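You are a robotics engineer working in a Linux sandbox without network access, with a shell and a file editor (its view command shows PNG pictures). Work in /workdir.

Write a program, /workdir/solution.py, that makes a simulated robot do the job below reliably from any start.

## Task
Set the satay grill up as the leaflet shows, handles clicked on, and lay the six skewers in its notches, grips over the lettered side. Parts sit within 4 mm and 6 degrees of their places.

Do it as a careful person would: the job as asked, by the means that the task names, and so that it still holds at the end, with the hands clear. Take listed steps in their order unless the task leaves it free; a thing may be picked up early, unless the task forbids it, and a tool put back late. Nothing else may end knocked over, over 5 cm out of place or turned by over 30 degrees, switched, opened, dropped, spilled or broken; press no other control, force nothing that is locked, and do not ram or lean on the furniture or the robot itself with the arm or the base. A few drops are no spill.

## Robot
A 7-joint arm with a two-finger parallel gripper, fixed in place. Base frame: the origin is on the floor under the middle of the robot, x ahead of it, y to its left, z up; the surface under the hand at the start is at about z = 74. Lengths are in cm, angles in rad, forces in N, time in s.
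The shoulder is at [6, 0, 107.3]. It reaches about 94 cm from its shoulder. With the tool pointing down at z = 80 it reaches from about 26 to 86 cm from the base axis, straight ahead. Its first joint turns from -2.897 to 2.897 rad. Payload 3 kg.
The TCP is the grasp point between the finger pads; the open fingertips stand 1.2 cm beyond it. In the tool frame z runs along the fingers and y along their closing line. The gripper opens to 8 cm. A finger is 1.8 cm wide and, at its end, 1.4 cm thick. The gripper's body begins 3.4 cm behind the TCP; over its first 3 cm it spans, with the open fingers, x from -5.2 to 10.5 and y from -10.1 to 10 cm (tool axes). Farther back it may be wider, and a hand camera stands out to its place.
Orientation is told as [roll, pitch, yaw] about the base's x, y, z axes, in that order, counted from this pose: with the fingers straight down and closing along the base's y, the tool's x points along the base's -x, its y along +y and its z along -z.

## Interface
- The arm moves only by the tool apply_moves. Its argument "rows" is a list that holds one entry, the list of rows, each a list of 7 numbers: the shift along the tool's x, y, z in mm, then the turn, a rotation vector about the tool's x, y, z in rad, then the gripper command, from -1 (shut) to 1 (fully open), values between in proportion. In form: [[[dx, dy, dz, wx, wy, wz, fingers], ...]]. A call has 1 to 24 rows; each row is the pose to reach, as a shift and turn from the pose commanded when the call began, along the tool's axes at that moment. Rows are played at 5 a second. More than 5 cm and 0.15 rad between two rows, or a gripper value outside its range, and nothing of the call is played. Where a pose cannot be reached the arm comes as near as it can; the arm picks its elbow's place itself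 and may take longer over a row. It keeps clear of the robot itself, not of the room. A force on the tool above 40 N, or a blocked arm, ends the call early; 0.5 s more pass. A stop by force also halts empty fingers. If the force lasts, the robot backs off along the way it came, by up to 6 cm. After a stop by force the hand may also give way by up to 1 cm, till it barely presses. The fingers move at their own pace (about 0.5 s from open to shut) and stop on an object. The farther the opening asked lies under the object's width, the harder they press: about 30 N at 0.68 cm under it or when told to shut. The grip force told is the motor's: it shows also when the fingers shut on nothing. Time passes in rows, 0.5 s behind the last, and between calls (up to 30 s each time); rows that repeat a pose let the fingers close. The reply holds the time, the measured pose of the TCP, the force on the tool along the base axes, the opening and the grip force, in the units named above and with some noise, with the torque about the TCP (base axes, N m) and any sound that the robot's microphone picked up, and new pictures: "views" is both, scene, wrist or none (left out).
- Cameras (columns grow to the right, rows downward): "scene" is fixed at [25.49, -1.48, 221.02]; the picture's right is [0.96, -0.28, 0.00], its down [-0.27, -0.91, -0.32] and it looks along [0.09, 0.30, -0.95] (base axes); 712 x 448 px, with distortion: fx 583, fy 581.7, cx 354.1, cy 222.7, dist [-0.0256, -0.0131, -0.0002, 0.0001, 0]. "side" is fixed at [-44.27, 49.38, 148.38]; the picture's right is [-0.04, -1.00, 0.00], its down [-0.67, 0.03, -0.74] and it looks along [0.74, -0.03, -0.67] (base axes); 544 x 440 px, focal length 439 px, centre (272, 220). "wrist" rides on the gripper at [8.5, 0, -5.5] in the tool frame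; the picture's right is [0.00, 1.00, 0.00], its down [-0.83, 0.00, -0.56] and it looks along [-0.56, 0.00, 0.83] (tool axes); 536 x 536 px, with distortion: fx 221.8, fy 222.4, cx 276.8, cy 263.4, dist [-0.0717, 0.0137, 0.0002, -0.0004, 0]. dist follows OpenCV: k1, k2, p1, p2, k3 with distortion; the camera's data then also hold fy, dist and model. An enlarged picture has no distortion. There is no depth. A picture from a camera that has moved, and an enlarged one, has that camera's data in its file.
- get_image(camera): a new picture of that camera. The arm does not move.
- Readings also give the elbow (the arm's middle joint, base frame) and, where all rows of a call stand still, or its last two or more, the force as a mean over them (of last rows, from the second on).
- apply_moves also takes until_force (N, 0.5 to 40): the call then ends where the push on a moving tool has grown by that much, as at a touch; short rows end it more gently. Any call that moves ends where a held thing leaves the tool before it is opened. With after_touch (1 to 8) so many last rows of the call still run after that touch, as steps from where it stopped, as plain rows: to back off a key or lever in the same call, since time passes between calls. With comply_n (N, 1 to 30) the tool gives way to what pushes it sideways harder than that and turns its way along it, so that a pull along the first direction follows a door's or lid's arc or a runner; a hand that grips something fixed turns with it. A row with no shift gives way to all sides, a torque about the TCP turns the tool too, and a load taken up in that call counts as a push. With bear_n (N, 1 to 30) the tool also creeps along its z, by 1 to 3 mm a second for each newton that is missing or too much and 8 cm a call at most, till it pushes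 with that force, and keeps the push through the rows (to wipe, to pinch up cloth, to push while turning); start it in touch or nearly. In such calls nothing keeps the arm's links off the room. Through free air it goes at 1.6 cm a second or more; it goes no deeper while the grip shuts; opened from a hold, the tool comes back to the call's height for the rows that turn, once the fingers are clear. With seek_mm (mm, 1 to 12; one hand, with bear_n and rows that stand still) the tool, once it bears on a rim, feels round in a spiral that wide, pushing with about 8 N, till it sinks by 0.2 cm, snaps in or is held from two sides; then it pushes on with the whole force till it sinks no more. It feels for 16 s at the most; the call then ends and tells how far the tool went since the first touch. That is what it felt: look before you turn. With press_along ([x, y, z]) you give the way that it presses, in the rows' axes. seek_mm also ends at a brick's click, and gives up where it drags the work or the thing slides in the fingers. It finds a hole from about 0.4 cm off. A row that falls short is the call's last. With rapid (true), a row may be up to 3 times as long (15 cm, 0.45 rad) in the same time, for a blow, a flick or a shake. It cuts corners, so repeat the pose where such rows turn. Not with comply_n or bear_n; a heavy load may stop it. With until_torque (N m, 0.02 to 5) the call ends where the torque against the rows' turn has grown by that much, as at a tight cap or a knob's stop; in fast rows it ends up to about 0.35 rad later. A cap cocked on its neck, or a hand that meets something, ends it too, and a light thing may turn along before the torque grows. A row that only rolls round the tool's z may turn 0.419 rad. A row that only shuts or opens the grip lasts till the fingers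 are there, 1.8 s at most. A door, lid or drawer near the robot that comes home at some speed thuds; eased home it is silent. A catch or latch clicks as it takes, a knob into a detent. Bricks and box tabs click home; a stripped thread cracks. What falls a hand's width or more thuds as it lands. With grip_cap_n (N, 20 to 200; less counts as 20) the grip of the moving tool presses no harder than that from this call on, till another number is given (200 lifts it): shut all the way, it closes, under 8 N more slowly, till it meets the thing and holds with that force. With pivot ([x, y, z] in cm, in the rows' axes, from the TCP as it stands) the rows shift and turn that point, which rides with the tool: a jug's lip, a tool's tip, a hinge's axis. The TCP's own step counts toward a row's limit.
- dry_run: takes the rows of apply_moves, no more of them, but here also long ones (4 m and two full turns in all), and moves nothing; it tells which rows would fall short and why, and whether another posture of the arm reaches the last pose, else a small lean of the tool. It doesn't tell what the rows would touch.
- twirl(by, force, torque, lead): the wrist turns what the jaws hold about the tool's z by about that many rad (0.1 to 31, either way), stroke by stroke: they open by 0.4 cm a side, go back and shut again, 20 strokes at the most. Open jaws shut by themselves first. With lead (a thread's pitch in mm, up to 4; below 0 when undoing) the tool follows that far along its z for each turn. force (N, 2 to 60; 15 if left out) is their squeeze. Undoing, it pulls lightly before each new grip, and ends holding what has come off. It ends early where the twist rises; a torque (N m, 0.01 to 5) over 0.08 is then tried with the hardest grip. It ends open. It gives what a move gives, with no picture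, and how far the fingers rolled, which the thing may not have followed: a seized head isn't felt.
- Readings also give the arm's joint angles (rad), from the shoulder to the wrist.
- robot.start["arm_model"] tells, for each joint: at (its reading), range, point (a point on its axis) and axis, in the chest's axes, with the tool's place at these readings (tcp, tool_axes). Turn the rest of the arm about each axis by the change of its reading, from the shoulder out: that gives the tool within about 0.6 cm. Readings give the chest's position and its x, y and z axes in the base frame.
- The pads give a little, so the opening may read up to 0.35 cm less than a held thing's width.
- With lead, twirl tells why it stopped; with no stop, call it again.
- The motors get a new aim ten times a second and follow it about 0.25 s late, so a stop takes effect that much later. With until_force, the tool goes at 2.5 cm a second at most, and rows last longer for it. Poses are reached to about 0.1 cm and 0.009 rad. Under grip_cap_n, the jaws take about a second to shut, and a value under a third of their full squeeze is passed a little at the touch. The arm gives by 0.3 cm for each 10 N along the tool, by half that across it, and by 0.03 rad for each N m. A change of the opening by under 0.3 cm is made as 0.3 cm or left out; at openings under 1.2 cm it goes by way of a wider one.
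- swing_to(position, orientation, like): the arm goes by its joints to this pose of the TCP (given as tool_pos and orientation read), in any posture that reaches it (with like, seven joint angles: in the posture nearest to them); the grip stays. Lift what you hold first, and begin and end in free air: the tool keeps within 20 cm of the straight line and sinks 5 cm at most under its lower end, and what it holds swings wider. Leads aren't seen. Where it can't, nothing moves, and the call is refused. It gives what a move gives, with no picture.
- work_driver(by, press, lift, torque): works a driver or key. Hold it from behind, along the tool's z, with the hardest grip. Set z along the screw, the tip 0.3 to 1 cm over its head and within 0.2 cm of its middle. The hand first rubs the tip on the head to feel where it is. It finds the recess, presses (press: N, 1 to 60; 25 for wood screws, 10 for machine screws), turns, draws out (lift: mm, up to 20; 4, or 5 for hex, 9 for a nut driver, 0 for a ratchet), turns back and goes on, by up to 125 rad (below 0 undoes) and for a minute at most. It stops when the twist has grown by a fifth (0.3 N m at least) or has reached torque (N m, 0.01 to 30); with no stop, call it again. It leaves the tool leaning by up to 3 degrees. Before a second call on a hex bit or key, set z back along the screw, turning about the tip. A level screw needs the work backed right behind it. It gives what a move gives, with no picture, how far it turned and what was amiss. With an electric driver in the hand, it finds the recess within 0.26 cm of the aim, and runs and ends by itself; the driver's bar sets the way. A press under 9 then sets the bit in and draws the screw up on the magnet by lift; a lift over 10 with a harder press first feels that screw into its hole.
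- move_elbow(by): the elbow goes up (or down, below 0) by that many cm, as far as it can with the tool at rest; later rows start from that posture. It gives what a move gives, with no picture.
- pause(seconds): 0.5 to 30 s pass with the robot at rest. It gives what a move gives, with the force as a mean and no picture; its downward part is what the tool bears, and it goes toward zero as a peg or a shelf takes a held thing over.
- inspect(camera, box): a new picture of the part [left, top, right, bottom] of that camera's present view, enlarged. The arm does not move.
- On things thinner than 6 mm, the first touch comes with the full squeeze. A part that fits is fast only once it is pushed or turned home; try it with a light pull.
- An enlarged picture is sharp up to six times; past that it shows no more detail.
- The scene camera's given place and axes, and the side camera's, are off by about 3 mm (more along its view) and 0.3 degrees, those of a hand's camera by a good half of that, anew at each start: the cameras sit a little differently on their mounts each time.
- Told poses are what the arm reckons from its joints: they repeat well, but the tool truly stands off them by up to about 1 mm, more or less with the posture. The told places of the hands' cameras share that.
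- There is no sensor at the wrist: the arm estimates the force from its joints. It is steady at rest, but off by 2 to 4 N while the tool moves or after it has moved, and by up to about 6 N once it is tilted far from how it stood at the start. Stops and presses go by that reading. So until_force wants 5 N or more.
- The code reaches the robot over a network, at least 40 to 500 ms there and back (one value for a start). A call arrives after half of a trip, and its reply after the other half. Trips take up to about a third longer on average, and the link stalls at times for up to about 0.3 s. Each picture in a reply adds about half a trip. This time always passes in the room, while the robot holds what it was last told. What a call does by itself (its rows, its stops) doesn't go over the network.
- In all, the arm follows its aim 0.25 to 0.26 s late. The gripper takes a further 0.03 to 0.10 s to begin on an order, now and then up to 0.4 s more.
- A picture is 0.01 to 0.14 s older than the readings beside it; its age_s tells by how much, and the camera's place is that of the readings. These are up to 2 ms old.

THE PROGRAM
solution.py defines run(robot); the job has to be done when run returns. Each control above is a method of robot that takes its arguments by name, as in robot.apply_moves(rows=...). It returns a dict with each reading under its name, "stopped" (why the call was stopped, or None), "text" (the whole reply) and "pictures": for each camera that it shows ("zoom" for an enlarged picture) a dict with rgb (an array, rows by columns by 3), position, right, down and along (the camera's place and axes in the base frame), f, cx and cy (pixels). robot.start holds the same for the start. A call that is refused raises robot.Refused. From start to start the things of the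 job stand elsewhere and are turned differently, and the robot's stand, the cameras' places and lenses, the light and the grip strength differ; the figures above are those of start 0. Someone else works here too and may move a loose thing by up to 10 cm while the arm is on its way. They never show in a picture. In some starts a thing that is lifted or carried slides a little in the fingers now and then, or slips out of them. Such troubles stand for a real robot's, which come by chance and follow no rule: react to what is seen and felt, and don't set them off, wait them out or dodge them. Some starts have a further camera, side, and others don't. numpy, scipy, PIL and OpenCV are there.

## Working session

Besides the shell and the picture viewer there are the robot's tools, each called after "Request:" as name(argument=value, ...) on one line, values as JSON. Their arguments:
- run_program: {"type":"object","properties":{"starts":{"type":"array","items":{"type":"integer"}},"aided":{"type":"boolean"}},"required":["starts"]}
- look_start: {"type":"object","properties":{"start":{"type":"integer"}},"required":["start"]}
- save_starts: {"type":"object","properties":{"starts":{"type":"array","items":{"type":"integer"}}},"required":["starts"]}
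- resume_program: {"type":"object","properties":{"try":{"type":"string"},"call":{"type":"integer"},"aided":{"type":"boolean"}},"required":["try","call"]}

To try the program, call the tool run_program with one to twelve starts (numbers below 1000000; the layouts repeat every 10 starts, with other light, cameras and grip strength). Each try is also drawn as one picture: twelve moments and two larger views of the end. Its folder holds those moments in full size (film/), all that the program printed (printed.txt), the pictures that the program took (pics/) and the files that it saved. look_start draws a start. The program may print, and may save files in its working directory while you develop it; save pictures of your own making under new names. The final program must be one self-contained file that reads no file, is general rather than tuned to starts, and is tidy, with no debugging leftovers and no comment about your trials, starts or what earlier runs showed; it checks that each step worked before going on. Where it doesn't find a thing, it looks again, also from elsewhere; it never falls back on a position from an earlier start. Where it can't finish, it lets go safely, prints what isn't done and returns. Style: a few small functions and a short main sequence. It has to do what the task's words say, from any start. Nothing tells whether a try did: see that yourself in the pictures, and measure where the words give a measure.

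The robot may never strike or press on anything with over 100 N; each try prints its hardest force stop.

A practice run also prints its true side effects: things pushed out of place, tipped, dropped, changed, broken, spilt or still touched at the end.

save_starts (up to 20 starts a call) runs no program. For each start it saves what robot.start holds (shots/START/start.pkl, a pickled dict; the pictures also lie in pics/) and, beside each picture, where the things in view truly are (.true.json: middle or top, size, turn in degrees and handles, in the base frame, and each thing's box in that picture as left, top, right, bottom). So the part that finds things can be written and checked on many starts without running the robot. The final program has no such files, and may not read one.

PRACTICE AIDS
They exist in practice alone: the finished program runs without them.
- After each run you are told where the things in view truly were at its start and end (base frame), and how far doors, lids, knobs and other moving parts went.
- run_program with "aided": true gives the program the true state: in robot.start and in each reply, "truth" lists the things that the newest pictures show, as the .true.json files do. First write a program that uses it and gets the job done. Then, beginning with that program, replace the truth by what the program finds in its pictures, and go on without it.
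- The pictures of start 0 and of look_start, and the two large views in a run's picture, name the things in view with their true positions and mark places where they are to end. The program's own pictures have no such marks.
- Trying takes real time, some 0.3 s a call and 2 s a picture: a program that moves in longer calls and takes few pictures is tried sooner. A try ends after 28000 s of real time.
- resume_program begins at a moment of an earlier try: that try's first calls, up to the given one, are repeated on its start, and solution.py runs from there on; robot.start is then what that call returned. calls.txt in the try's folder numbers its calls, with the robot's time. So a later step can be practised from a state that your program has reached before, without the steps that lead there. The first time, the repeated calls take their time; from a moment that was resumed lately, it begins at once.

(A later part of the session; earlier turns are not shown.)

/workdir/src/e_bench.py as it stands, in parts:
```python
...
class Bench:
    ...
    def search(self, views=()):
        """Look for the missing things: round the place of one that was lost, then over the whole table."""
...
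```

```bash
cd /workdir; cat src/e_bench.py
```

```text
# ---------------------------------------------------------------- what stands where

# How far a pose may be off, along and about the thing's own axes.
FIRM = [0.1, 0.1, 0.03, 0.005, 0.005, 0.01]
SLID = [0.5, 0.1, 0.6, 0.02, 0.1, 0.015]
FLAT = [1, 1, 0.03, 0.005, 0.005, 0.1]
PROPPED = [1, 1, 0.15, 0.005, 0.02, 0.1]
ASKEW = [1, 1, 1, 0.2, 0.15, 0.1]

# How far a held part may tilt between the fingers.
SAG = 13 * DEG


@dataclass(eq=False)
class Thing:
    """A thing at a place, which is counted from its holder if it stands in one; `home` is where it was first seen.

    It is `confirmed` when it was missed and then found at that same place, so that it is merely hard to see from close by.
    """
    kind: Kind
    place: np.ndarray = None
    holder: 'Thing' = None
    seat: Seat = None
    home: np.ndarray = None
    was_lost: bool = False
    confirmed: bool = False

    @property
    def pose(self):
        return self.holder.pose @ self.place if self.holder else self.place

    def put(self, T, holder=None, seat=None):
        self.place, self.holder, self.seat = inv(holder.pose) @ T if holder else T, holder, seat

    @property
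    def grip_point(self):
        """The middle of the top of the piece that it is held by."""
        return apply(self.pose, [self.kind.hold.along[0], 0, self.kind.hold.top])


class Ground:
    """The height of the table and of the things on it, cell by cell, leaving out what hangs higher than `ceiling`."""
    CELL, CELLS = 0.2, 800

    def __init__(self, centre, things, ceiling=np.inf):
        self.origin = centre[:2] - self.CELL * self.CELLS / 2
        self.tops = {0: np.full((self.CELLS,) * 2, centre[2], np.float32)}
        for thing in things:
            for solid, planes in zip(thing.kind.shape.solids, thing.kind.shape.planes):
                corners = apply(thing.pose, solid.corners)
                if corners[:, 2].min() < centre[2] + ceiling:
                    self.stamp(corners, planes @ inv(thing.pose))

    def cells(self, points):
        return np.clip(np.round((points[..., :2] - self.origin) / self.CELL).astype(int), 0, self.CELLS - 1)

    def stamp(self, corners, planes):
        low, high = self.cells(corners.min(axis=0) - 0.5), self.cells(corners.max(axis=0) + 0.5)
        x, y = (self.origin[i] + self.CELL * np.arange(low[i], high[i]) for i in (0, 1))
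        top, bottom = np.inf, -np.inf
        for nx, ny, nz, offset in planes:
            z = (0.08 * np.hypot(nx, ny) - offset - nx * x[:, None] - ny * y) / (nz or 1e-9)
            top, bottom = (np.minimum(top, z), bottom) if nz >= 0 else (top, np.maximum(bottom, z))
        patch = self.tops[0][low[0]:high[0], low[1]:high[1]]
        patch[:] = np.where((top >= bottom) & (top > patch), top, patch)

    def height(self, points, berth=0):
        """The greatest height within `berth` of each point; a berth below zero pares the things down instead."""
        if berth not in self.tops:
            disc = cv2.getStructuringElement(cv2.MORPH_ELLIPSE, (2 * round(abs(berth) / self.CELL) + 1,) * 2)
            self.tops[berth] = (cv2.dilate if berth > 0 else cv2.erode)(self.tops[0], disc)
        return self.tops[berth][tuple(np.moveaxis(self.cells(points), -1, 0))]

    def overlap(self, points, berth):
        """How far the points would have to rise to be clear."""
        return (self.height(points, berth) - points[:, 2]).max(initial=-np.inf)


class Bench:
    """The arm, and what it knows about the things before it."""

    def __init__(self, robot):
        self.arm = Arm(robot)
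        self.box, self.things, self.table = Thing(FIREBOX), [], []
        self.missing = [Thing(kind) for kind in (LEAFLET, BOARD, STAND, GRATE, HANDLE, LOG, SHRIMP, VEGETABLE)
                        for _ in range(kind.count)]
        self.held = self.grip = self.taken_from = None
        self.bumps = []
        self.centre = np.array([*self.arm.tool[:2, 3], TABLE])

    def loose(self, kind):
        return [thing for thing in self.things if thing.kind is kind and not thing.seat]

    def empty(self, seats):
        return [seat for seat in seats if all(thing.seat is not seat for thing in self.things)]

    def forget(self, thing):
        """Mark a thing as one that has to be looked for."""
        thing.put(thing.pose)
        thing.was_lost = True
        self.things.remove(thing)
        self.missing.append(thing)

    def enter(self, thing, T):
        """Mark a missing thing as found; the stand brings its rails, and takes back one that has dropped into it."""
        thing.confirmed = thing.was_lost and distance(T, thing.pose) < 0.8
        thing.put(T)
        self.missing.remove(thing)
        self.things.append(thing)
        if thing.home is None:
            thing.home = T
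            self.things += [Thing(RAIL, slot, thing) for slot in STAND_SLOTS if thing.kind is STAND]
        for stand, slot in itertools.product(self.loose(STAND), STAND_SLOTS) if thing.kind is RAIL else ():
            x, y, z = apply(inv(stand.pose @ slot), T[:3, 3])
            if np.hypot(y, z) < 0.7:
                thing.put(stand.pose @ slot @ pose(x), stand)

    def over_box(self, thing):
        return (np.abs(apply(inv(self.box.pose), thing.pose[:3, 3])[:2]) < [PEG_X + 1, WIDTH]).all()

    def overhang(self, point):
        """How far a point lies outside the stretch of table that things have been seen to stand on."""
        return (ConvexHull(self.table).equations @ [*point, 1]).max()

    def ground(self, *without, ceiling=np.inf):
        return Ground(self.centre, [thing for thing in self.things if thing not in (self.held, *without)], ceiling)

    def neighbours(self, thing):
        """Shapes and poses of what may hide a thing's edges."""
        rails = [(RAIL.shape, thing.pose @ slot) for slot in STAND_SLOTS if thing.kind is STAND and thing not in self.things]
        return rails + [(other.kind.shape, other.pose) for other in self.things if other is not thing
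                        and other.kind not in (LEAFLET, BOARD) and distance(other.pose, thing.pose) < 35]

    def is_free(self, T, opening, ground, berth=0.2):
        """Whether the arm reaches a pose, with the fingers, the hand and the wrist clear."""
        if not self.arm.reaches(T):
            return False
        skin = hand_shape(round(opening, 1)).skin
        fingers, body = apply(T, skin[skin[:, 2] > -3.3]), apply(T, skin[(skin[:, 2] <= -3.3) & (skin[:, 2] > -11)])
        return ground.overlap(fingers, berth) < 0.2 and ground.overlap(np.vstack([body, self.arm.wrist(T) + WRIST_BALL]), 0.8) < -0.3

    def safe_height(self, T, opening, ground):
        """How high the tool has to pass over a pose to clear everything, also if the held part sags in the fingers."""
        load = apply(inv(self.grip), self.held.kind.shape.skin) if self.held else np.zeros((0, 3))
        sagged = load + np.outer(SAG * np.abs(load[:, 0]), [0, 0, 1])
        cloud = np.vstack([apply(T, hand_shape(round(opening, 1)).skin), apply(T, load), self.arm.wrist(T) + WRIST_BALL])
        return T[2, 3] + max(0, self.centre[2] + 5 - cloud[:, 2].min(), 1.5 + ground.overlap(cloud, 2.0),
                             0.5 + ground.overlap(apply(T, sagged), 2.0))

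    def travel(self, T, opening=8):
        """Go to a pose: straight up, round the shoulder no higher than is needed, and straight down.

        Empty fingers take the given opening once they are up.
        """
        arm, ground = self.arm, self.ground()
        opening = arm.asked_opening if self.held else opening
        path = arm.arc(arm.tool, T)
        z = ndimage.maximum_filter1d([self.safe_height(P, max(arm.opening, opening), ground) for P in path], 3)
        z = np.minimum(np.maximum.accumulate(z), np.maximum.accumulate(z[::-1])[::-1])
        path = [shifted(P, z=height - P[2, 3]) for P, height in zip(path, z)]
        legs = [[P for A, B in zip(path, path[1:]) for P in arm.line(A, B, 3.5)]]
        legs = [arm.line(arm.tool, path[0], 2.0)] + legs + [arm.line(path[-1], T, 2.0)]
        for leg in legs:
            if norm(step_between(arm.tool, leg[-1]) * [1, 1, 1, 15, 15, 15]) > 0.3 and not arm.follow(leg):
                raise Trouble(f'the arm was stopped on its way ({arm.reply["stopped"]})')
            arm.asked_opening = opening

    def straighten(self):
        """Bring the elbow back on top if it has wandered off sideways."""
        arm = self.arm
        if abs(arm.reply['joint angles'][2]) > 1.2:
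            bearing = arm.polar(self.box.pose)[0]
            self.travel(arm.from_polar(bearing, 45, self.centre[2] + 34))
            note('STRAIGHTEN', arm.reply['joint angles']); DEV['calls'] += 1  #DEV
            arm.command(arm.robot.swing_to, position=arm.reply['tool_pos'], orientation=arm.reply['orientation'],
                        like=[bearing, 0, 0, 2.3, 0, 1.1, 0])

    def look_from(self, T):
        self.travel(T)
        return self.arm.look()

    # ------------------------------------------------------------ finding the firebox

    def find_box(self):
        """Spot the firebox, from other places if need be, and measure it; returns the views taken."""
        arm = self.arm
        bearing, _, z = arm.polar(arm.tool)[:3]
        for turn in (0, -0.7, 0.7, -1.3, 1.3, 0.1):
            if turn:
                self.travel(arm.from_polar(np.clip(bearing + turn, -1.8, 1.8), 45, max(z, TABLE + 34)))
            spots = [spot for name in ('scene', 'wrist') for spot in Chart(arm.look(name), self.centre, 70).spot(FIREBOX, 0.75)]
            if spots:
                self.box.put(max(spots, key=lambda spot: spot[0])[1])
                self.things, self.centre = [self.box], self.box.pose[:3, 3].copy()
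                if views := self.measure_box():
                    return views
        raise Trouble('the firebox was not found')

    def measure_box(self):
        """Fit the firebox and the hand camera's mount together; returns the views taken, or None if that fails."""
        arm, box = self.arm, self.box
        bearing = arm.polar(box.pose)[0]
        views = [self.look_from(tool_at(*self.centre + [0, 0, height], bearing + twist) @ pose(9))
                 for twist, height in ((-1.5, 26), (0, 20), (1.5, 26), (3.1, 21))]
        spots = Chart(views[0], self.centre, 30).spot(FIREBOX)[:1]
        found = max((fit(FIREBOX.shape, T, views, [2, 2, 0.1, 1e-4, 1e-4, 0.1], 1.6) for T in [box.pose, *(T for _, T in spots)]),
                    key=lambda found: found.support)
        note('rough box', found, FIREBOX)  #DEV
        box.put(max((found.pose, found.pose @ pose(yaw=PI)), key=lambda T: lettering(T, views)))
        if not (found.good(0.25) and (rim := self.feel_rim())):
            return None
        found = fit(FIREBOX.shape, pose(*box.pose[:2, 3], rim - RIM, heading(box.pose)), views,
                    [1, 1, 0.01, 1e-4, 1e-4, 0.1], 0.8, mount_slack=[0.2] * 3 + [0.004] * 3)
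        note('box', found, FIREBOX, six(arm.cameras['wrist'].mount))  #DEV
        box.put(found.pose)
        self.centre = box.pose[:3, 3].copy()
        return views

    def feel_rim(self):
        """The height of the rim, by a light touch; None if it is not felt."""
        arm = self.arm
        rim = max((apply(self.box.pose, [0, side * (WIDTH - WALL / 2), RIM]) for side in SIDES), key=lambda point: norm(point[:2]))
        self.travel(tips_at(*rim + [0, 0, 1.0], heading(arm.tool @ DOWN)), 0)
        arm.rise(-2.0, 0.1, until_force=6)
        return arm.tool[2, 3] - FINGERTIP if arm.reply['stopped'] else None

    def view_box(self, twist=0.0):
        """Look down into the firebox and bring its place up to date, hunting for it if it has been moved."""
        arm, box = self.arm, self.box
        yaw = min((heading(box.pose) + side * PI / 2 for side in SIDES), key=lambda yaw: abs(wrap(yaw - arm.polar(box.pose)[0])))
        view = self.look_from(tool_at(*box.pose[:3, 3] + [0, 0, RIM + 13], yaw + twist))
        if self.held:
            self.held.put(arm.tool @ inv(self.grip))
        if not self.refit_box(view):
            found = best_fit(fit(FIREBOX.shape, T, [view], [2, 2, 0.01, 1e-4, 1e-4, 0.1], 2.0) for T in scatter(box.pose, 7, 0.3))
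            note('HUNTED box', found, FIREBOX)  #DEV
            if not found.good(0.3):
                raise Trouble('the firebox is not where it was')
            box.put(found.pose)
        return view

    def refit_box(self, view):
        """Trim the firebox's place; returns False if the view shows that it is not there."""
        found = fit(FIREBOX.shape, self.box.pose, [view], [0.2, 0.2, 0.03, 1e-4, 1e-4, 0.005], 0.5, self.neighbours(self.box))
        note('refit box', found, FIREBOX)  #DEV
        if found.good(0.4):
            self.box.put(found.pose)
        return found.support >= 0.5 or found.points < 60

    def refit_load(self):
        """See how the held part sits in the fingers, and where the firebox is."""
        thing = self.held
        if not self.arm.grips(thing.kind.hold.width):
            raise Trouble(f'the {thing.kind.name} has slipped')
        view = self.arm.look()
        thing.put(self.arm.tool @ inv(self.grip))
        found = fit_sparingly(thing.kind.shape, thing.pose, [view], [(FIRM, 0.3), (SLID, 1.2)], self.neighbours(thing))
        note('load', found, thing.kind, 'moved', inv(thing.pose) @ found.pose)  #DEV
        if found.good(0.4):
            thing.put(found.pose)
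            self.grip = inv(found.pose) @ self.arm.tool
        return self.refit_box(view)

    # ------------------------------------------------------------ finding the loose things

    def search(self, views=()):
        """Look for the missing things: round the place of one that was lost, then over the whole table."""
        arm = self.arm
        for lost in [thing for thing in self.missing if thing.place is not None][:1]:
            close = [self.look_from(T) for T in self.viewpoints(lost.pose)]
            self.take_stock(close)
            if lost in self.missing and close:
                self.rummage(lost, close)
        for turns, radius, height in (((-0.55, 0.55), 52, 36), ((-1.0, 0, 1.0), 46, 30)):
            if not any(thing.kind.hold for thing in self.missing):
                break
            views, bearings = list(views), arm.polar(self.box.pose)[0] + np.array(turns)
            for bearing in min(bearings, bearings[::-1], key=lambda order: abs(order[0] - arm.polar(arm.tool)[0])):
                views += [self.look_from(arm.from_polar(bearing, radius, self.centre[2] + height)), arm.look('scene')]
            self.take_stock(views)

    def viewpoints(self, T):
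        """Three poses from which the hand's camera looks at a place from different sides."""
        bearing, radius = self.arm.polar(T)[:2]
        ground = self.ground()
        poses = [self.arm.from_polar(bearing, np.clip(radius, 32, 60), self.centre[2] + 22, twist) @ pose(4)
                 for twist in np.linspace(-1.3, 2.5, 9)]
        poses = [T for T in poses if self.is_free(T, 8, ground)]
        return poses[::max((len(poses) - 1) // 2, 1)]

    def take_stock(self, views):
        """Place the missing things that these views show."""
        charts = [Chart(view, self.centre, min(65, 1.3 * (view.eye[2] - self.centre[2]) + distance(view.frame, self.box.pose)))
                  for view in views]
        close = [view for view in views if view.camera is self.arm.cameras['wrist']]
        for kind in dict.fromkeys(thing.kind for thing in self.missing):
            spots = sorted((spot for chart in charts for spot in self.sightings(kind, chart)), key=lambda spot: -spot[0])
            finds = [(score, self.refit(Thing(kind, self.at_rest(kind, T)), close, 1.6))
                     for score, T in apart(spots)[:kind.count + 5] if not self.taken(kind, T)]
            note('finds', kind, [(round(score, 2), round(found.support, 2), found.points) for score, found in finds])  #DEV
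            for score, found in sorted(finds, key=lambda find: -find[0] - find[1].support):
                wanted = [thing for thing in self.missing if thing.kind is kind]
                if wanted and found.good(max(0.4, 1.15 - score)) and not self.taken(kind, found.pose):
                    self.enter(wanted[0], found.pose)
                    note('seen', found, kind)  #DEV
        self.table += [corner[:2] for thing in self.things for corner in apply(thing.pose, thing.kind.shape.solids[0].corners)]

    def rummage(self, thing, views):
        """Hunt for a lost thing round its last place; a rail may stand or lie."""
        kinds = (RAIL, FALLEN_RAIL) if thing.kind in (RAIL, FALLEN_RAIL) else (thing.kind,)
        finds = [(kind, best_fit(self.hunt(kind, level(thing.pose), views, self.neighbours(thing)))) for kind in kinds]
        kind, found = max(finds, key=lambda find: find[1].support)
        for k, f in finds: note('RUMMAGED', f, k)  #DEV
        if found.good(0.65, 100):
            thing.kind = kind
            resting = self.refit(thing, views, 1.0, self.at_rest(kind, found.pose))
            note('resting', resting, kind)  #DEV
            self.enter(thing, resting.pose if resting.support > found.support - 0.1 else found.pose)

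    def hunt(self, kind, around, views, others):
        """Fits on top of whatever lies round a place; then the best of them again, shifted lengthwise or turned about."""
        ground, shape, tried = self.ground(), kind.shape, []

        def fit_at(T):
            found = fit(shape, shifted(T, z=ground.overlap(apply(T, shape.skin), 0)), views, ASKEW, 2.0, others)
            sunk = apply(found.pose, shape.skin)[:, 2].min() < self.centre[2] - 0.4
            tried.append(replace(found, support=0.0) if sunk or self.taken(kind, found.pose) else found)
            return tried[-1]

        yield from map(fit_at, scatter(around, 5, 0.6))
        for found in sorted(tried, key=Fit.merit)[-5:]:
            yield from (fit_at(level(found.pose) @ pose(x, yaw=yaw)) for x in np.arange(-9, 10, 1.5) for yaw in (0, PI))

    def taken(self, kind, T, but=None):
        """Whether a thing of that kind is known to lie there already."""
        offsets = [inv(thing.pose) @ T for thing in self.things if thing.kind is kind and thing is not but]
        length, width, _ = kind.shape.corners.max(axis=0)
        return any(abs(D[0, 3]) < length and abs(D[1, 3]) < min(width + 0.8, 2.2)
                   and abs(np.sin(PI * heading(D) / kind.period)) < 0.3 for D in offsets)

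    def sightings(self, kind, chart):
        """Spots that are neither behind the firebox or leaflet nor under the robot."""
        screens = [(thing.kind.shape, thing.pose) for thing in self.things
                   if thing.kind in (FIREBOX, LEAFLET) and thing.kind is not kind]
        return [(score, T) for score, T in (chart.spot(kind) if kind.patches else ())
                if self.arm.polar(T)[1] > 20 and chart.view.clear_to(T[:3, 3] + [0, 0, 2.5], screens)]

    def at_rest(self, kind, T):
        """A thing at a spot; a skewer's food and its grip each lie on the table or on the board."""
        T = pose(*T[:2, 3], self.centre[2] + kind.rest, heading(T))
        for board in self.loose(BOARD) if kind.rest else ():
            ends = apply(inv(board.pose) @ T, [[-1.5, 0, 0], [kind.hold.along[0], 0, 0]])
            food, grip = BOARD_SIZE[2] * (np.abs(ends[:, :2]) < BOARD_SIZE[:2]).all(axis=1)
            T = shifted(T, z=food) @ pose(pitch=max(grip - food - 0.2, 0) / -kind.hold.along[0])
        return T

    def refit(self, thing, views, reach, guess=None):
        """Fit a thing near its place or a guess; with several views a part may also turn out to lie askew."""
        trials = [(PROPPED if thing.kind.rest else FLAT, reach)] + [(ASKEW, 2.0)] * bool(len(views) > 1 and thing.kind.hold)
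        return fit_sparingly(thing.kind.shape, thing.pose if guess is None else guess, views, trials, self.neighbours(thing))

    def likely_fits(self, thing, view):
        """Fits of a thing at its place, then at spots nearby that look like it and hold no other of its kind."""
        yield self.refit(thing, [view], 1.0)
        for _, T in self.sightings(thing.kind, Chart(view, [*thing.pose[:2, 3], self.centre[2]], 26))[:3]:
            T = T @ pose(yaw=thing.kind.period * round(wrap(heading(thing.pose) - heading(T)) / thing.kind.period))
            unmoved = distance(T, thing.pose) < 2 and abs(wrap(heading(T) - heading(thing.pose))) < 0.1
            if distance(T, thing.pose) < 14 and not (thing.was_lost and unmoved):
                found = self.refit(thing, [view], 1.0, self.at_rest(thing.kind, T))
                if not any(self.taken(thing.kind, place, thing) for place in (T, found.pose)):
                    yield found

    def locate(self, thing, view):
        """Find a thing in a close view; if it is not at its place or near it, it is missed from now on."""
        if thing.holder:
            self.locate(thing.holder, view)
        found = best_fit(self.likely_fits(thing, view), 40)
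        note('locate', found, thing.kind)  #DEV
        if found.good(0.5):
            thing.put(found.pose, thing.holder)
        elif not thing.confirmed:
            self.forget(thing)
            raise Trouble(f'the {thing.kind.name} is not where it was')


def scatter(T, spread, turn, count=250):
    """Poses strewn ever wider round one."""
    throws = np.random.default_rng(0).normal(size=(count, 3)) * [spread, spread, turn] * np.linspace(0, 1, count)[:, None] ** 0.5
    return [T @ pose(x, y, 0, yaw) for x, y, yaw in throws]


def best_fit(fits, enough=300):
    """The first convincing one of many fits, else the best."""
    tried = []
    for found in fits:
        if found.good(0.84, enough / 2):
            return found
        tried.append(found)
    return max(tried, key=lambda found: found.merit(enough))


def apart(spots):
    """The spots, less those that lie on an earlier one."""
    return [(score, T) for i, (score, T) in enumerate(spots) if all(distance(T, U) > 2 for _, U in spots[:i])]


def lettering(box, views):
    """How much print there is on the firebox's -y wall."""
    view = min(views, key=lambda view: apply(inv(box), view.eye)[1])
    x, z = np.meshgrid(np.arange(-10, 10, 0.1), np.arange(3.2, 8.8, 0.2))
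    light = view.colours(apply(box, np.stack([x, np.full_like(x, -WIDTH), z], -1)))[..., 0]
    return np.std(light - ndimage.uniform_filter1d(light, 30, axis=1))


def hole_contrast(handle, view, side):
    """How dark the places of the two peg holes are on a side of a handle, or on its top (side 0)."""
    x, y = np.meshgrid(np.arange(-3.6, 3.6, 0.1), np.arange(-0.5, 0.6, 0.1))
    face = handle @ pose(z=1.15, roll=-side * PI / 2) @ pose(z=1.15)
    light = view.colours(apply(face, np.stack([x, y, 0 * x], -1)))[..., 0]
    darkness = np.median(light, axis=1, keepdims=True) - light
    return min(darkness[np.abs(x - end * PEG_Y) < 0.5].max() for end in SIDES)
```

```bash
cd /workdir; cat tmp/lg.sh; cat tmp/raw.py; sh tmp/lg.sh 080_start213 135 215 | cut -c1-220
```

```text
# usage: lg.sh start from-call to-call [grep -v pattern]
d=$(ls -d /workdir/runs/*$1 | tail -1)
awk -v a=${2:-0} -v b=${3:-9999} '{c=substr($1,2)+0; if (c>=a && c<=b) print}' $d/log.txt | grep -v -E "${4:-trial|sits|changed by as much}" | sed -E 's/refit box \[[^]]*\]/box/; s/(load|review) \[[^]]*\]/\1/; s/ firebox$//; s/ q \[.*//; s/ [0-9]+s\]/]/; s/; the commanded pose is now the measured one//' | cut -c1-${W:-170}
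# usage: raw.py run gamma picname... : raw pictures of a run
import sys,cv2,numpy as np,glob
ims=[]
for n in sys.argv[3:]:
    f=glob.glob(f'/workdir/runs/{sys.argv[1]}/pics/{int(n):03d}_*.png')[0]
    im=(255*(cv2.imread(f)/255.)**float(sys.argv[2])).astype(np.uint8)[:440]; cv2.putText(im,n,(5,20),0,0.6,(0,255,255),2); ims.append(im)
cols=min(3,len(ims)); H=max(i.shape[0] for i in ims); W=max(i.shape[1] for i in ims)
M=np.zeros(((len(ims)+cols-1)//cols*H,cols*W,3),np.uint8)
for k,i in enumerate(ims): M[k//cols*H:k//cols*H+i.shape[0],k%cols*W:k%cols*W+i.shape[1]]=i
cv2.imwrite('/workdir/tmp/a.png',M)
[136] load s=0.61 n=125 err=[0. 0. 0.1 0.3] log moved [-0.04 0. 0. 0.13 0.07 0.]
[136] box s=0.99 n=96 err=[0. 0. 0. 0.1]
[138] load s=0.65 n=121 err=[0.1 0. 0. -0.3] tilt=1 log moved [0.02 0.01 0.02 -0.07 0.11 0.01]
[138] box s=1.00 n=25 err=[0. 0.1 0. 0.2]
[138] lowered 0.038
[143] box s=1.00 n=252 err=[-0.1 0. 0. 0.1]
[143] review s=0.89 n=142 err=[0. 0. 0. 0.] log off [-0.11 0.01 0. -0.1 -0.01 0.01]
[143] review s=0.97 n=143 err=[0. 0. 0. -0.7] log off [-0.01 -0.11 0. -0.84 -0.03 0.01]
[143] PLAN log [56.36 57.93 74.04 94.62 0.05 -0.1] grip [-3.3 0. 2.4 0. 0. 0.] 5.500 None
[146] locate [56.29 57.96 74.04 94.98 0. 0.] s=0.71 n=179 err=[-0.1 0. 0. 0.] log
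[148] locate [56.31 57.96 74.04 94.89 0.02 0.01] s=0.76 n=179 err=[-0.1 0. 0. -0.1] log
[151] pinch log -0.021 3.800 31.900
[154] load s=0.70 n=88 err=[-0.1 0. 0.1 -0.1] log moved [0.02 -0.05 0.01 -0.34 0.08 0.]
[154] box s=0.84 n=181 err=[-0.1 0. 0. 0.1]
[156] load s=0.64 n=88 err=[0. 0. 0.1 -0.2] log moved [-0.09 0.07 -0.01 -0.05 0. -0.02]
[156] box s=0.90 n=156 err=[-0.1 0. 0. 0.1]
[159] load s=0.73 n=66 err=[0. 0. 0. -0.2] log moved [0.01 -0.04 0. 0. 0.01 0.01]
[159] box s=0.66 n=42 err=[-0.2 0. 0. 0.1]
[159] lowered 0.027
[167] box s=0.97 n=252 err=[-0.1 0. 0. 0.1]
[167] review s=0.89 n=118 err=[0. -0.1 0. -0.4] log off [0.07 0.36 0. -6.49 0.01 0.03]
[167] review s=0.96 n=143 err=[0. 0.1 0. -0.7] log off [-0.01 -0.11 0. -0.84 -0.03 0.01]
[167] review s=0.84 n=179 err=[0. -0.1 0. -0.3] log off [0. 0.21 0. -0.4 -0.01 0.]
[169] box s=0.94 n=251 err=[0. 0. 0. 0.2]
[169] review s=0.92 n=228 err=[0.1 -0.1 0. -0.5] log off [0.07 0.44 0.01 -6.69 0.01 0.09]
[169] TROUBLE a log is not in its place
[169] PLAN log [52.35 24.4 78.84 -8.46 0.01 0.09] grip [-3.3 0. 4.6 0. 0. 0.] 0.000 [8. 0.22]
[172] locate [52.32 24.34 78.84 -8.52 0. 0.08] s=0.88 n=176 err=[0.1 0. 0. -0.5] log
[174] locate [52.38 24.33 78.84 -8.6 -0.01 0.06] s=0.80 n=166 err=[0. 0. 0. -0.6] log
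[179] PLAN log [54.64 24.33 78.84 -8.6 -0.01 0.06] grip [-3.3 0. 4.6 0. 0. 0.] 0.000 [6. 0.15]
[182] locate [55.03 23.91 78.84 -9.22 0. 0.06] s=0.58 n=141 err=[-2.3 0. 0. -0.2] log
[184] locate [55.24 23.88 78.84 -9.27 0. 0.05] s=0.52 n=141 err=[-2.5 0. 0. -0.3] log
[189] PLAN log [61.24 24. 78.84 -9.27 0. 0.05] grip [3.3 0. 2.4 0. 0. 0.] 5.500 None
[192] locate [61.78 23.28 78.84 -8.66 0. 0.06] s=0.09 n=132 err=[-8.7 0.5 0. -5.7] log
[192] TROUBLE the log is not where it was
[199] finds log [(np.float64(0.53), 0.22, 109), (np.float64(0.5), 0.13, 89), (np.float64(0.49), 0.2, 222), (np.float64(0.47), 0.21, 177), (np.float64(0.32), 0.18, 165)]
[199] RUMMAGED [53.09 24.08 78.95 -3. -0.05 -2.82] s=0.93 n=372 err=[0. 0.1 0.2 0.] log
[199] resting [53.09 24.08 74.04 -3. 0. 0.] s=0.00 n=0 err=[0. 0.1 -4.8 0.] log
[199] PLAN log [53.09 24.08 78.95 -3. -0.05 -2.82] grip [-3.3 0. 4.6 0. 0. 0.] 0.000 [6.95 0.85]
[202] locate [53.06 24.08 78.95 -3.19 -0.06 -2.75] s=0.92 n=179 err=[0. 0.1 0.2 -0.2] log
[204] locate [53.04 24.11 78.94 -2.97 -0.04 -2.67] s=0.81 n=179 err=[0. 0.1 0.1 0.] log
[209] PLAN log [59.93 24.95 78.94 -2.97 -0.04 -2.67] grip [3.3 0. 2.4 0. 0. 0.] 5.500 None
[212] locate [59.49 24. 78.99 -2.78 -0.03 -2.61] s=0.40 n=138 err=[-4.6 0. 0.2 1.2] log
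[212] TROUBLE the log is not where it was
```

```bash
cd /workdir; ls runs/080_start213/pics | sed -n 1,200p | tr '\n' ' ' | cut -c1-1500; sed -n 150,172p runs/080_start213/calls.txt | cut -c1-200
```

```text
000_scene.json 000_scene.png 000_side.json 000_side.png 000_wrist.json 000_wrist.png 001_scene.json 001_scene.png 002_wrist.json 002_wrist.png 004_wrist.json 004_wrist.png 008_wrist.json 008_wrist.png 012_wrist.json 012_wrist.png 015_wrist.json 015_wrist.png 025_wrist.json 025_wrist.png 026_scene.json 026_scene.png 028_wrist.json 028_wrist.png 029_scene.json 029_scene.png 033_wrist.json 033_wrist.png 035_wrist.json 035_wrist.png 043_wrist.json 043_wrist.png 045_wrist.json 045_wrist.png 047_wrist.json 047_wrist.png 061_wrist.json 061_wrist.png 063_wrist.json 063_wrist.png 073_wrist.json 073_wrist.png 075_wrist.json 075_wrist.png 081_wrist.json 081_wrist.png 090_wrist.json 090_wrist.png 093_wrist.json 093_wrist.png 100_wrist.json 100_wrist.png 102_wrist.json 102_wrist.png 108_wrist.json 108_wrist.png 113_wrist.json 113_wrist.png 117_wrist.json 117_wrist.png 119_wrist.json 119_wrist.png 129_wrist.json 129_wrist.png 131_wrist.json 131_wrist.png 137_wrist.json 137_wrist.png 143_wrist.json 143_wrist.png 147_wrist.json 147_wrist.png 149_wrist.json 149_wrist.png 158_wrist.json 158_wrist.png 160_wrist.json 160_wrist.png 162_wrist.json 162_wrist.png 167_wrist.json 167_wrist.png 171_wrist.json 171_wrist.png 173_wrist.json 173_wrist.png 180_wrist.json 180_wrist.png 182_wrist.json 182_wrist.png 185_wrist.json 185_wrist.png 194_wrist.json 194_wrist.png 196_wrist.json 196_wrist.png 199_wrist.json 199_wrist.png 201_wrist.json 201_wrist.png 210_wrist.json 210_wrist.png 212_wrist.json 212_wris
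150 246.1 s apply_moves
151 247.9 s apply_moves
152 249.3 s apply_moves
153 253.3 s apply_moves
154 253.4 s get_image
155 254.6 s apply_moves
156 254.7 s get_image
157 255.9 s apply_moves
158 259.1 s apply_moves
159 259.3 s get_image
160 260.4 s apply_moves
161 261.2 s apply_moves
162 262.1 s apply_moves
163 263.3 s apply_moves
164 264.8 s apply_moves
165 265.9 s apply_moves
166 267.5 s apply_moves
167 267.6 s get_image
168 271.1 s apply_moves
169 271.2 s get_image
170 276.4 s apply_moves
171 277.2 s apply_moves
172 277.4 s get_image
```

```bash
cd /workdir; python tmp/raw.py 080_start213 0.7 147 158 160 162 167 171
```

```text
(no output)
```

View /workdir/tmp/a.png

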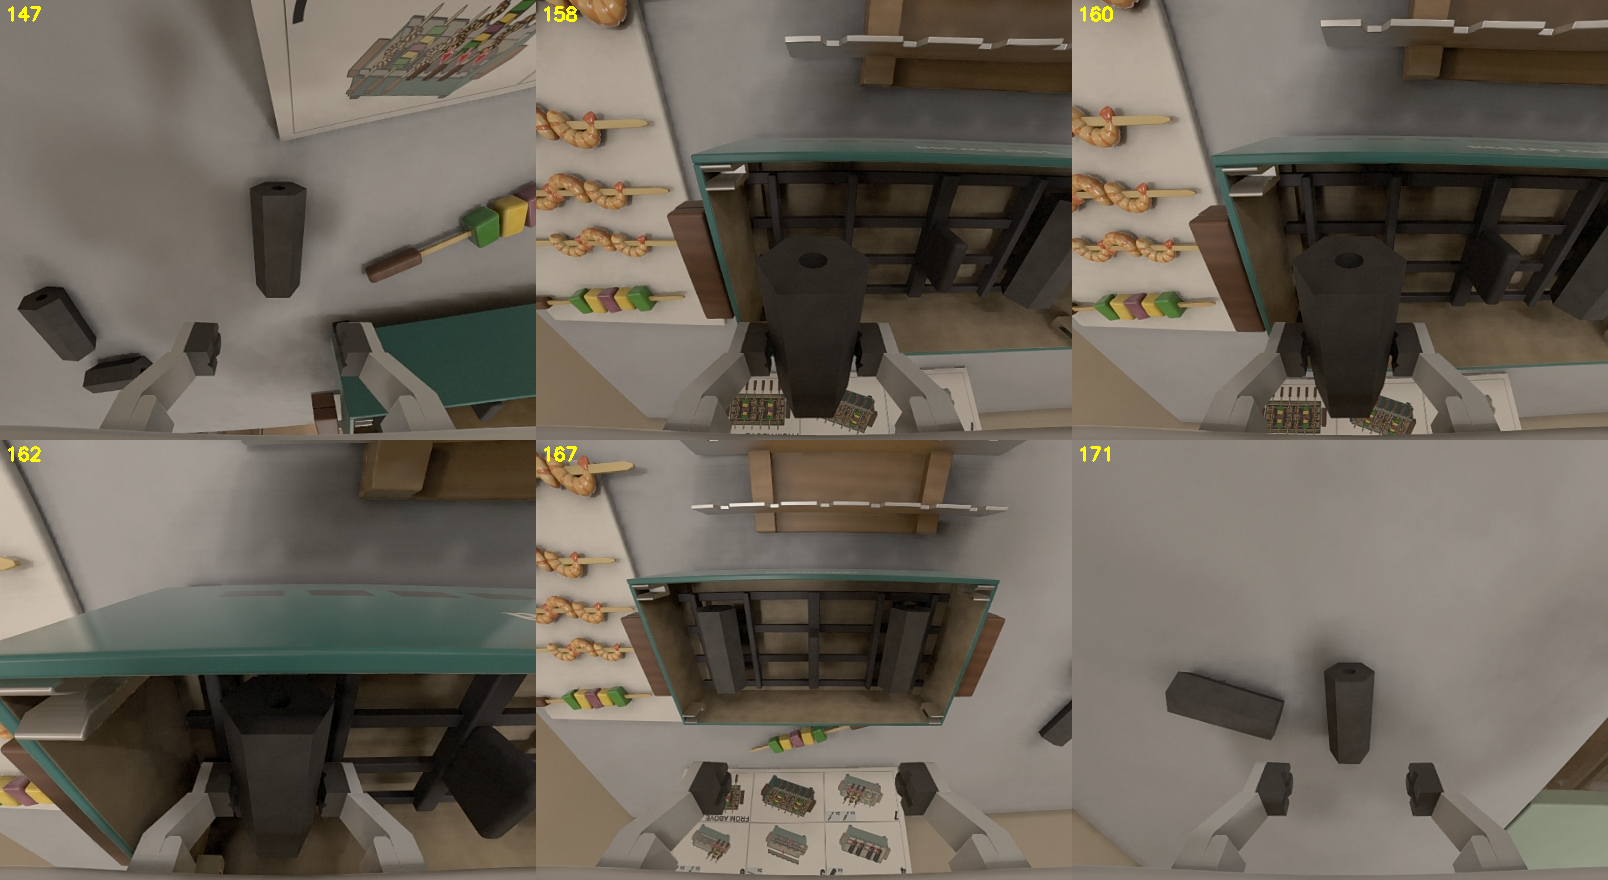

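```bash
cd /workdir; python tmp/raw.py 080_start213 0.6 180 182 185 194 196 201
```

```text
(no output)
```

View /workdir/tmp/a.png

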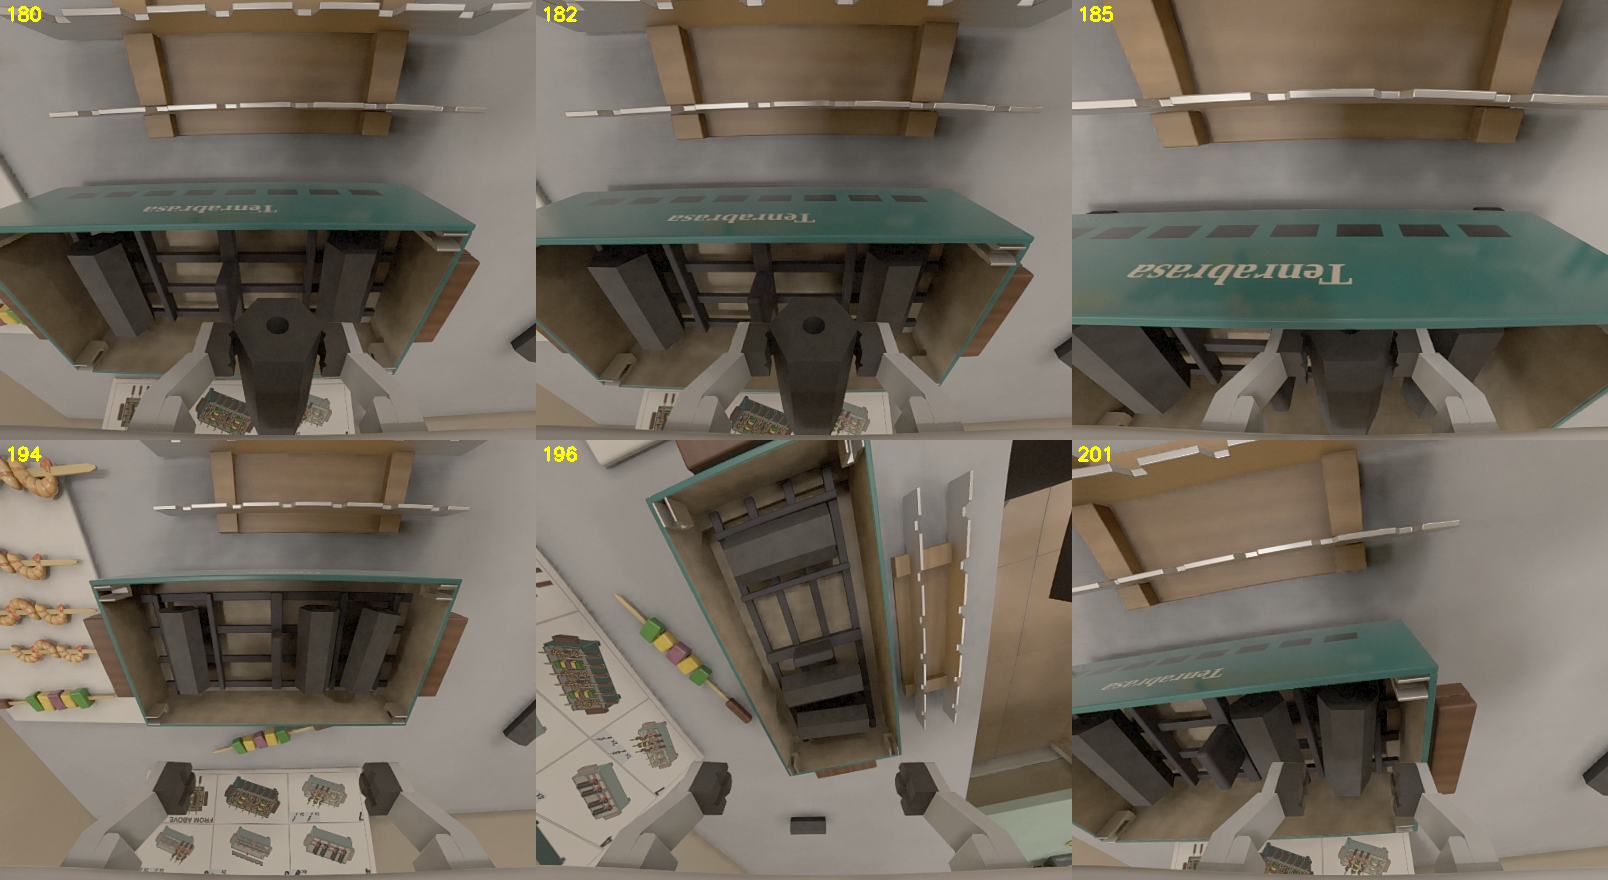

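```bash
cd /workdir; cat > tmp/t80.py <<'E'
import glob,re,numpy as np,collections
rows=[]
for f in sorted(glob.glob('runs/0[4-9]*_start*/log.txt')):
    L=open(f).read().splitlines()
    grip=None; prev=None; cur=[]; call=None
    groups=[]
    for l in L:
        m=re.match(r'\[\s*(\d+)',l)
        if not m: continue
        c=int(m.group(1))
        if 'PLAN log' in l:
            g=re.search(r'grip \[([^\]]*)\]',l).group(1).split(); grip=(float(g[0]),float(g[3]))
        if ' review ' in l and ' log off' in l:
            o=[float(x) for x in re.search(r'off \[([^\]]*)\]',l).group(1).split()]
            if call!=c: groups.append((c,grip,[])); call=c
            groups[-1][2].append(o)
    for (c0,g0,a),(c1,g1,b) in zip(groups,groups[1:]):
        if len(b)==len(a)+1 and len(b)>=3:
            # displacement of the earlier logs
            best=0
            for o in a:
                d=min(abs(o[1]-p[1])+abs(o[3]-p[3])*4.25/57.3 for p in b)
                best=max(best,d)
            rows.append((f[5:17],c1,g1,round(best,2),max(abs(p[3]) for p in b),max(abs(p[1]) for p in b)))
print(len(rows))
for key in (0,3.3):
    r=[x for x in rows if x[2] and abs(x[2][0])==key]
    print(key,len(r),'ang',np.percentile([x[4] for x in r],[50,90,99,100]),'y',np.percentile([x[5] for x in r],[50,90,99,100]))
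for r in sorted(rows,key=lambda r:-r[4])[:14]: print(r)
E
python tmp/t80.py; grep -c NUDGE runs/0[4-9]*/log.txt | grep -v ':0' | head -30
```

```text
148
runs/040_start101/log.txt:2
runs/040_start103/log.txt:3
runs/040_start91/log.txt:1
runs/040_start94/log.txt:1
runs/040_start96/log.txt:1
runs/050_start106/log.txt:1
runs/050_start108/log.txt:1
runs/050_start111/log.txt:2
runs/057_start116/log.txt:3
runs/057_start118/log.txt:1
runs/057_start121/log.txt:2
runs/057_start124/log.txt:1
runs/058_start27/log.txt:2
runs/058_start28/log.txt:1
runs/059_start131/log.txt:2
runs/059_start132/log.txt:1
runs/059_start133/log.txt:1
runs/059_start135/log.txt:4
runs/059_start136/log.txt:1
runs/059_start138/log.txt:3
runs/060_start140/log.txt:1
runs/060_start141/log.txt:2
runs/060_start146/log.txt:2
runs/060_start148/log.txt:1
runs/060_start149/log.txt:1
runs/060_start151/log.txt:2
runs/064_start152/log.txt:1
runs/064_start153/log.txt:1
runs/064_start156/log.txt:1
runs/064_start161/log.txt:2Traceback (most recent call last):
  File "/workdir/tmp/t80.py", line 28, in <module>
    print(key,len(r),'ang',np.percentile([x[4] for x in r],[50,90,99,100]),'y',np.percentile([x[5] for x in r],[50,90,99,100]))
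                           ~~~~~~~~~~~~~^^^^^^^^^^^^^^^^^^^^^^^^^^^^^^^^^^
    return _quantile_unchecked(
        a, q, axis, out, overwrite_input, method, keepdims, weights)
    return _ureduce(a,
                    func=_quantile_ureduce_func,
    ...<5 lines>...
                    overwrite_input=overwrite_input,
                    method=method)
    r = func(a, **kwargs)
    result = _quantile(arr,
                       quantiles=q,
    ...<2 lines>...
                       out=out,
                       weights=wgt)
    slices_having_nans = np.isnan(arr[-1, ...])
                                  ~~~^^^^^^^^^
IndexError: index -1 is out of bounds for axis 0 with size 0
```

```bash
cd /workdir; grep -m3 'PLAN log' runs/080_start213/log.txt; sed -i 's/for key in (0,3.3):/print(collections.Counter(x[2] for x in rows))\nfor key in (3.3,):/' tmp/t80.py; python tmp/t80.py; grep -h NUDGE runs/0[4-9]*/log.txt | sed -E 's/^\[[^]]*\] *//' | awk '{print $2, $NF}' | sort | uniq -c
```

```text
[95 166s] PLAN log [44.53 60.61 74.04 127.01 0.14 -0.06] grip [0. 0. 2.4 0. 0. 0.] 5.500 None
[121 202s] PLAN log [71.45 31.98 74.04 166.94 -0.04 -0.01] grip [0. 0. 2.4 0. 0. 0.] 5.500 None
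[143 236s] PLAN log [56.36 57.93 74.04 94.62 0.05 -0.1] grip [-3.3 0. 2.4 0. 0. 0.] 5.500 None
148
Counter({(-3.3, 0.0): 115, (3.3, 0.0): 26, (3.3, 180.0): 7})
3.3 148 ang [0.575  1.6    2.9401 6.49  ] y [0.09 0.14 0.25 0.36]
('080_start213', 167, (-3.3, 0.0), 0.17, 6.49, 0.36)
('059_start133', 245, (3.3, 0.0), 0.03, 3.02, 0.22)
('059_start133', 206, (-3.3, 0.0), 0.03, 2.85, 0.21)
('050_start108', 189, (-3.3, 0.0), 0.07, 2.41, 0.09)
('050_start108', 245, (-3.3, 0.0), 0.02, 2.36, 0.1)
('057_start123', 211, (3.3, 0.0), 0.08, 2.28, 0.25)
('057_start123', 176, (-3.3, 0.0), 0.13, 2.24, 0.25)
('080_start212', 341, (-3.3, 0.0), 0.03, 2.21, 0.13)
('064_start169', 282, (3.3, 180.0), 0.08, 2.11, 0.11)
('040_start101', 180, (3.3, 0.0), 0.03, 1.91, 0.09)
('064_start161', 227, (-3.3, 0.0), 0.01, 1.84, 0.09)
('040_start101', 215, (-3.3, 0.0), 0.01, 1.77, 0.09)
('064_start154', 195, (-3.3, 0.0), 0.02, 1.73, 0.11)
('057_start121', 178, (3.3, 0.0), 0.02, 1.66, 0.12)
      2 log 0.000
      3 rail 1.900
     21 shrimp 3.000
     24 vegetable 3.000
```

```bash
cd /workdir; W=200 sh tmp/lg.sh 080_start219 290 400 'trial|sits|changed by|refit box|load ' | head -50; cat tmp/t66.py | head -40; cat tmp/t74.py
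```

```text
[302] lowered 1.004
[317] lowered 0.628
[322] review s=0.70 n=398 err=[0. 0. 0. -0.5] rail off [0.01 0.02 0. -0.07 0. -0.06]
[324] review s=0.74 n=792 err=[0.1 0. 0. -0.4] rail off [0.08 0.07 0. 0.13 0. -0.05]
[324] PLAN rail [26.95 28.01 74.64 136.12 -0.16 0.05] grip [0. 0. 3.5 0. 0. 0.] 1.900 None
[327] locate [25.42 26.39 74.14 136.31 -0.18 0.02] s=0.98 n=167 rail stand
[327] locate [26.88 27.95 74.64 136.56 -0.18 0.02] s=0.96 n=433 err=[0.1 0. 0.1 -0.4] rail
[329] locate [25.41 26.38 74.14 136.33 -0.22 -0.05] s=0.99 n=140 rail stand
[329] locate [26.94 27.91 74.64 136.51 -0.19 -0.04] s=0.98 n=393 err=[0.2 0. 0.1 -0.5] rail
[333] pinch rail -0.018 0.270 37.800
[335] FORCED DROP rail [28.24 29.77 82.7 -43.77 0.44 -179.85]
[336] TROUBLE the arm was stopped on its way (None)
[344] finds rail []
[344] RUMMAGED [34.04 40.63 81.65 136.46 0.16 10.38] s=0.67 n=935 err=[-3.7 10.9 9.4 1.5] tilt=90 rail
[344] RUMMAGED [28.93 30.29 74.13 -45.01 -0.1 4.7] s=0.98 n=652 fallen rail
[344] resting [28.92 30.27 74.1 -45.01 -0.08 0.08] s=0.98 n=662 fallen rail
[344] TROUBLE no fallen rail can be reached
[351] finds fallen rail []
[351] RUMMAGED [32.1 29.32 75.03 135.03 -0.24 -22.96] s=0.40 n=1289 err=[3. 1.6 2.7 0.] tilt=90 rail
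[351] RUMMAGED [28.92 30.27 74.09 -44.98 -0.1 3.08] s=0.98 n=661 fallen rail
[351] resting [28.92 30.27 74.09 -44.98 -0.06 0.04] s=0.97 n=663 fallen rail
[351] TROUBLE no fallen rail can be reached
[358] finds fallen rail []
[358] RUMMAGED [31.57 29.84 75.02 -44.89 -0.03 22.42] s=0.41 n=1339 err=[2.2 1.6 2.7 0.1] tilt=90 rail
[358] RUMMAGED [28.94 30.28 74.08 -44.97 -0.1 2.99] s=0.98 n=662 fallen rail
[358] resting [28.93 30.27 74.08 -44.97 -0.05 0.04] s=0.97 n=664 fallen rail
[358] TROUBLE no fallen rail can be reached
[365] finds fallen rail []
[365] RUMMAGED [31.59 29.87 75.04 135.04 0.02 -22.87] s=0.42 n=1289 err=[2.2 1.6 2.7 0.] tilt=90 rail
[365] RUMMAGED [28.93 30.3 74.09 -45.01 -0.13 2.88] s=0.98 n=661 fallen rail
[365] resting [28.93 30.29 74.08 -45.01 -0.06 0.04] s=0.98 n=663 fallen rail
[365] TROUBLE no fallen rail can be reached
[372] finds fallen rail []
[372] RUMMAGED [31.61 29.89 74.99 -45. 0.17 23.83] s=0.42 n=1287 err=[2.2 1.6 2.7 0.] tilt=90 rail
[372] RUMMAGED [28.92 30.3 74.1 -44.98 -0.1 3.02] s=0.99 n=662 fallen rail
[372] resting [28.92 30.3 74.09 -44.98 -0.05 0.04] s=0.98 n=663 fallen rail
[372] TROUBLE no fallen rail can be reached
[379] finds fallen rail []
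[379] RUMMAGED [31.6 29.88 75. -44.99 0.17 23.7] s=0.40 n=1287 err=[2.2 1.6 2.7 0.] tilt=90 rail
[379] RUMMAGED [28.91 30.3 74.11 -45. -0.08 2.75] s=0.98 n=661 fallen rail
[379] resting [28.91 30.29 74.09 -45. -0.04 0.04] s=0.97 n=663 fallen rail
[379] TROUBLE no fallen rail can be reached
[386] finds fallen rail []
[386] RUMMAGED [31.57 29.87 75.03 -44.91 0.06 22.96] s=0.43 n=1289 err=[2.2 1.6 2.7 0.1] tilt=90 rail
[386] RUMMAGED [28.9 30.29 74.11 -44.99 -0.09 3.02] s=0.98 n=660 fallen rail
[386] resting [28.9 30.29 74.09 -44.99 -0.05 0.05] s=0.98 n=663 fallen rail
[386] TROUBLE no fallen rail can be reached
[393] finds fallen rail []
[393] RUMMAGED [27.7 29.19 75.05 -44.97 0.04 -29.4] s=0.41 n=1160 err=[-0.1 -1.6 2.8 0.] tilt=90 rail
[393] RUMMAGED [28.9 30.3 74.12 -45. -0.07 2.75] s=0.97 n=661 fallen rail
exec(open('/workdir/tmp/dev.py').read())
import re
def state(L,call):
    b,v=replay(L,[c for c in L.calls if c<=call and L.rows[L.calls.index(c)][1]=='wrist'][-1]); b.missing=[]; b.held=None
    first=[q[6] for q in L.rows if q[6] and len(q[6]['things'])>10][0]
    b.table=[c[:2] for n,P,h in first['things'] if h is None for c in apply(np.array(P),KINDS[n].shape.solids[0].corners)]
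    for t in b.things:
        if t.holder is b.box: t.seat=min((s for s in SEATS if s.kind is t.kind), key=lambda s: distance(s.place, t.place))
    return b,first
rng=np.random.default_rng(1); res={}
for s in map(int,sys.argv[1:]):
    L=Looks(f'060_start{s}')
    plans=[(int(m.group(1)),m.group(2)) for l in open(L.dir+'/log.txt') for m in [re.match(r'\[(\d+) \d+s\] PLAN ([a-z ]+) \[.*None',l)] if m]
    for name,seats in (('handle',HANDLE_SEATS),('grate',GRATE_SEATS),('log',LOG_SEATS),('shrimp skewer',SKEWER_SEATS)):
        call=[c for c,n in plans if n==name][-1]+4
        b,first=state(L,call); kind=KINDS[name]
        if not b.loose(kind): print('skip',s,name); continue
        part=b.loose(kind)[0]; ways=ways_in(b,b.box,b.empty(seats)[:1]); low=b.ground(part,*b.loose(BOARD),ceiling=5.5)
        homes=[np.array(P) for n,P,h in first['things'] if n.split()[-1]==name.split()[-1]]
        for mode in ('moved','dropped'):
            n=0
            while n<8:
                H=homes[rng.integers(len(homes))]
                if mode=='moved':
                    a=rng.uniform(0,2*PI); r=rng.uniform(4,10); T=pose(H[0,3]+r*np.cos(a),H[1,3]+r*np.sin(a),0,heading(H)+rng.normal()*0.3)
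                else:
                    k=rng.uniform(0.3,1); T=pose(*((1-k)*H[:2,3]+k*b.box.pose[:2,3]+rng.normal(size=2)*6),0,rng.uniform(0,2*PI))
                T=b.at_rest(kind,T); skin=apply(T,kind.shape.skin)
                if low.overlap(skin,0.2)>0.1 or b.overhang(T[:2,3])>(3 if mode=='moved' else -2): 
                    if rng.random()<0.01: n+=1
                    continue
                n+=1; part.put(T); part.was_lost=False
                try: p=plan_fetch(b,kind,ways); out='grasp' if p.shift is None else 'slide'
                except Trouble: out='NONE'; print(s,name,mode,'at',six(T)[[0,1,3]],'in box',six(inv(b.box.pose)@T)[[0,1,3]],'r',b.arm.polar(T)[1].round(),'ovh',b.overhang(T[:2,3]).round(1),flush=True)
                res.setdefault((name,mode),[]).append(out)
for k,v in res.items(): print(k,{o:v.count(o) for o in set(v)})
exec(open('/workdir/tmp/t66.py').read().split("rng=np")[0])
for name,y,yaw in (('060_start145',-1.85,0),('060_start146',-2.5,PI)):
    L=Looks(name)
    rows=[(c,r) for c,r in zip(L.calls,L.rows) if r[6] and r[6]['held'] is not None and r[6]['things'][r[6]['held']][0]=='rail']
    b,first=state(L,rows[-1][0]); b.held=None
    b.things=[t for t in b.things if t.kind is not RAIL or t.seat]
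    stand,=b.loose(STAND); any_=[(g,None) for g in grips(FALLEN_RAIL)]
    r=Thing(FALLEN_RAIL,stand.pose@STAND_SIDES[0]@pose(0,y,0,yaw)); b.things.append(r)
    g,o=b.ground(r),b.ground(r,ceiling=5.5)
    print(name,'holds',[six(G@DOWN)[3:5] for G in presses(FALLEN_RAIL) if b.is_free(r.pose@G,0,g)][:12])
    for berth in (0.2,-0.4): print([(inv(r.pose)[:2,:2]@s).round(1) for s in slides(b,[r],any_,g,o,berth)])
    print(six(inv(r.pose)@b.box.pose))
    skin=apply(r.pose,r.kind.shape.skin); skin=skin[o.height(skin,0.2)<skin[:,2]+1]
    for sx in (-1,1):
        print(sx,[(k,round(float(o.overlap(skin+k*sx*r.pose[:3,0],-0.4)),1),round(b.overhang((r.pose[:3,3]+k*sx*r.pose[:3,0])[:2]),1),bool(plan_grasp(b,r,any_,g,(k*sx*r.pose[:2,0]),[1.6]))) for k in (1,2,4,8,11,12,13,14,16)])
```

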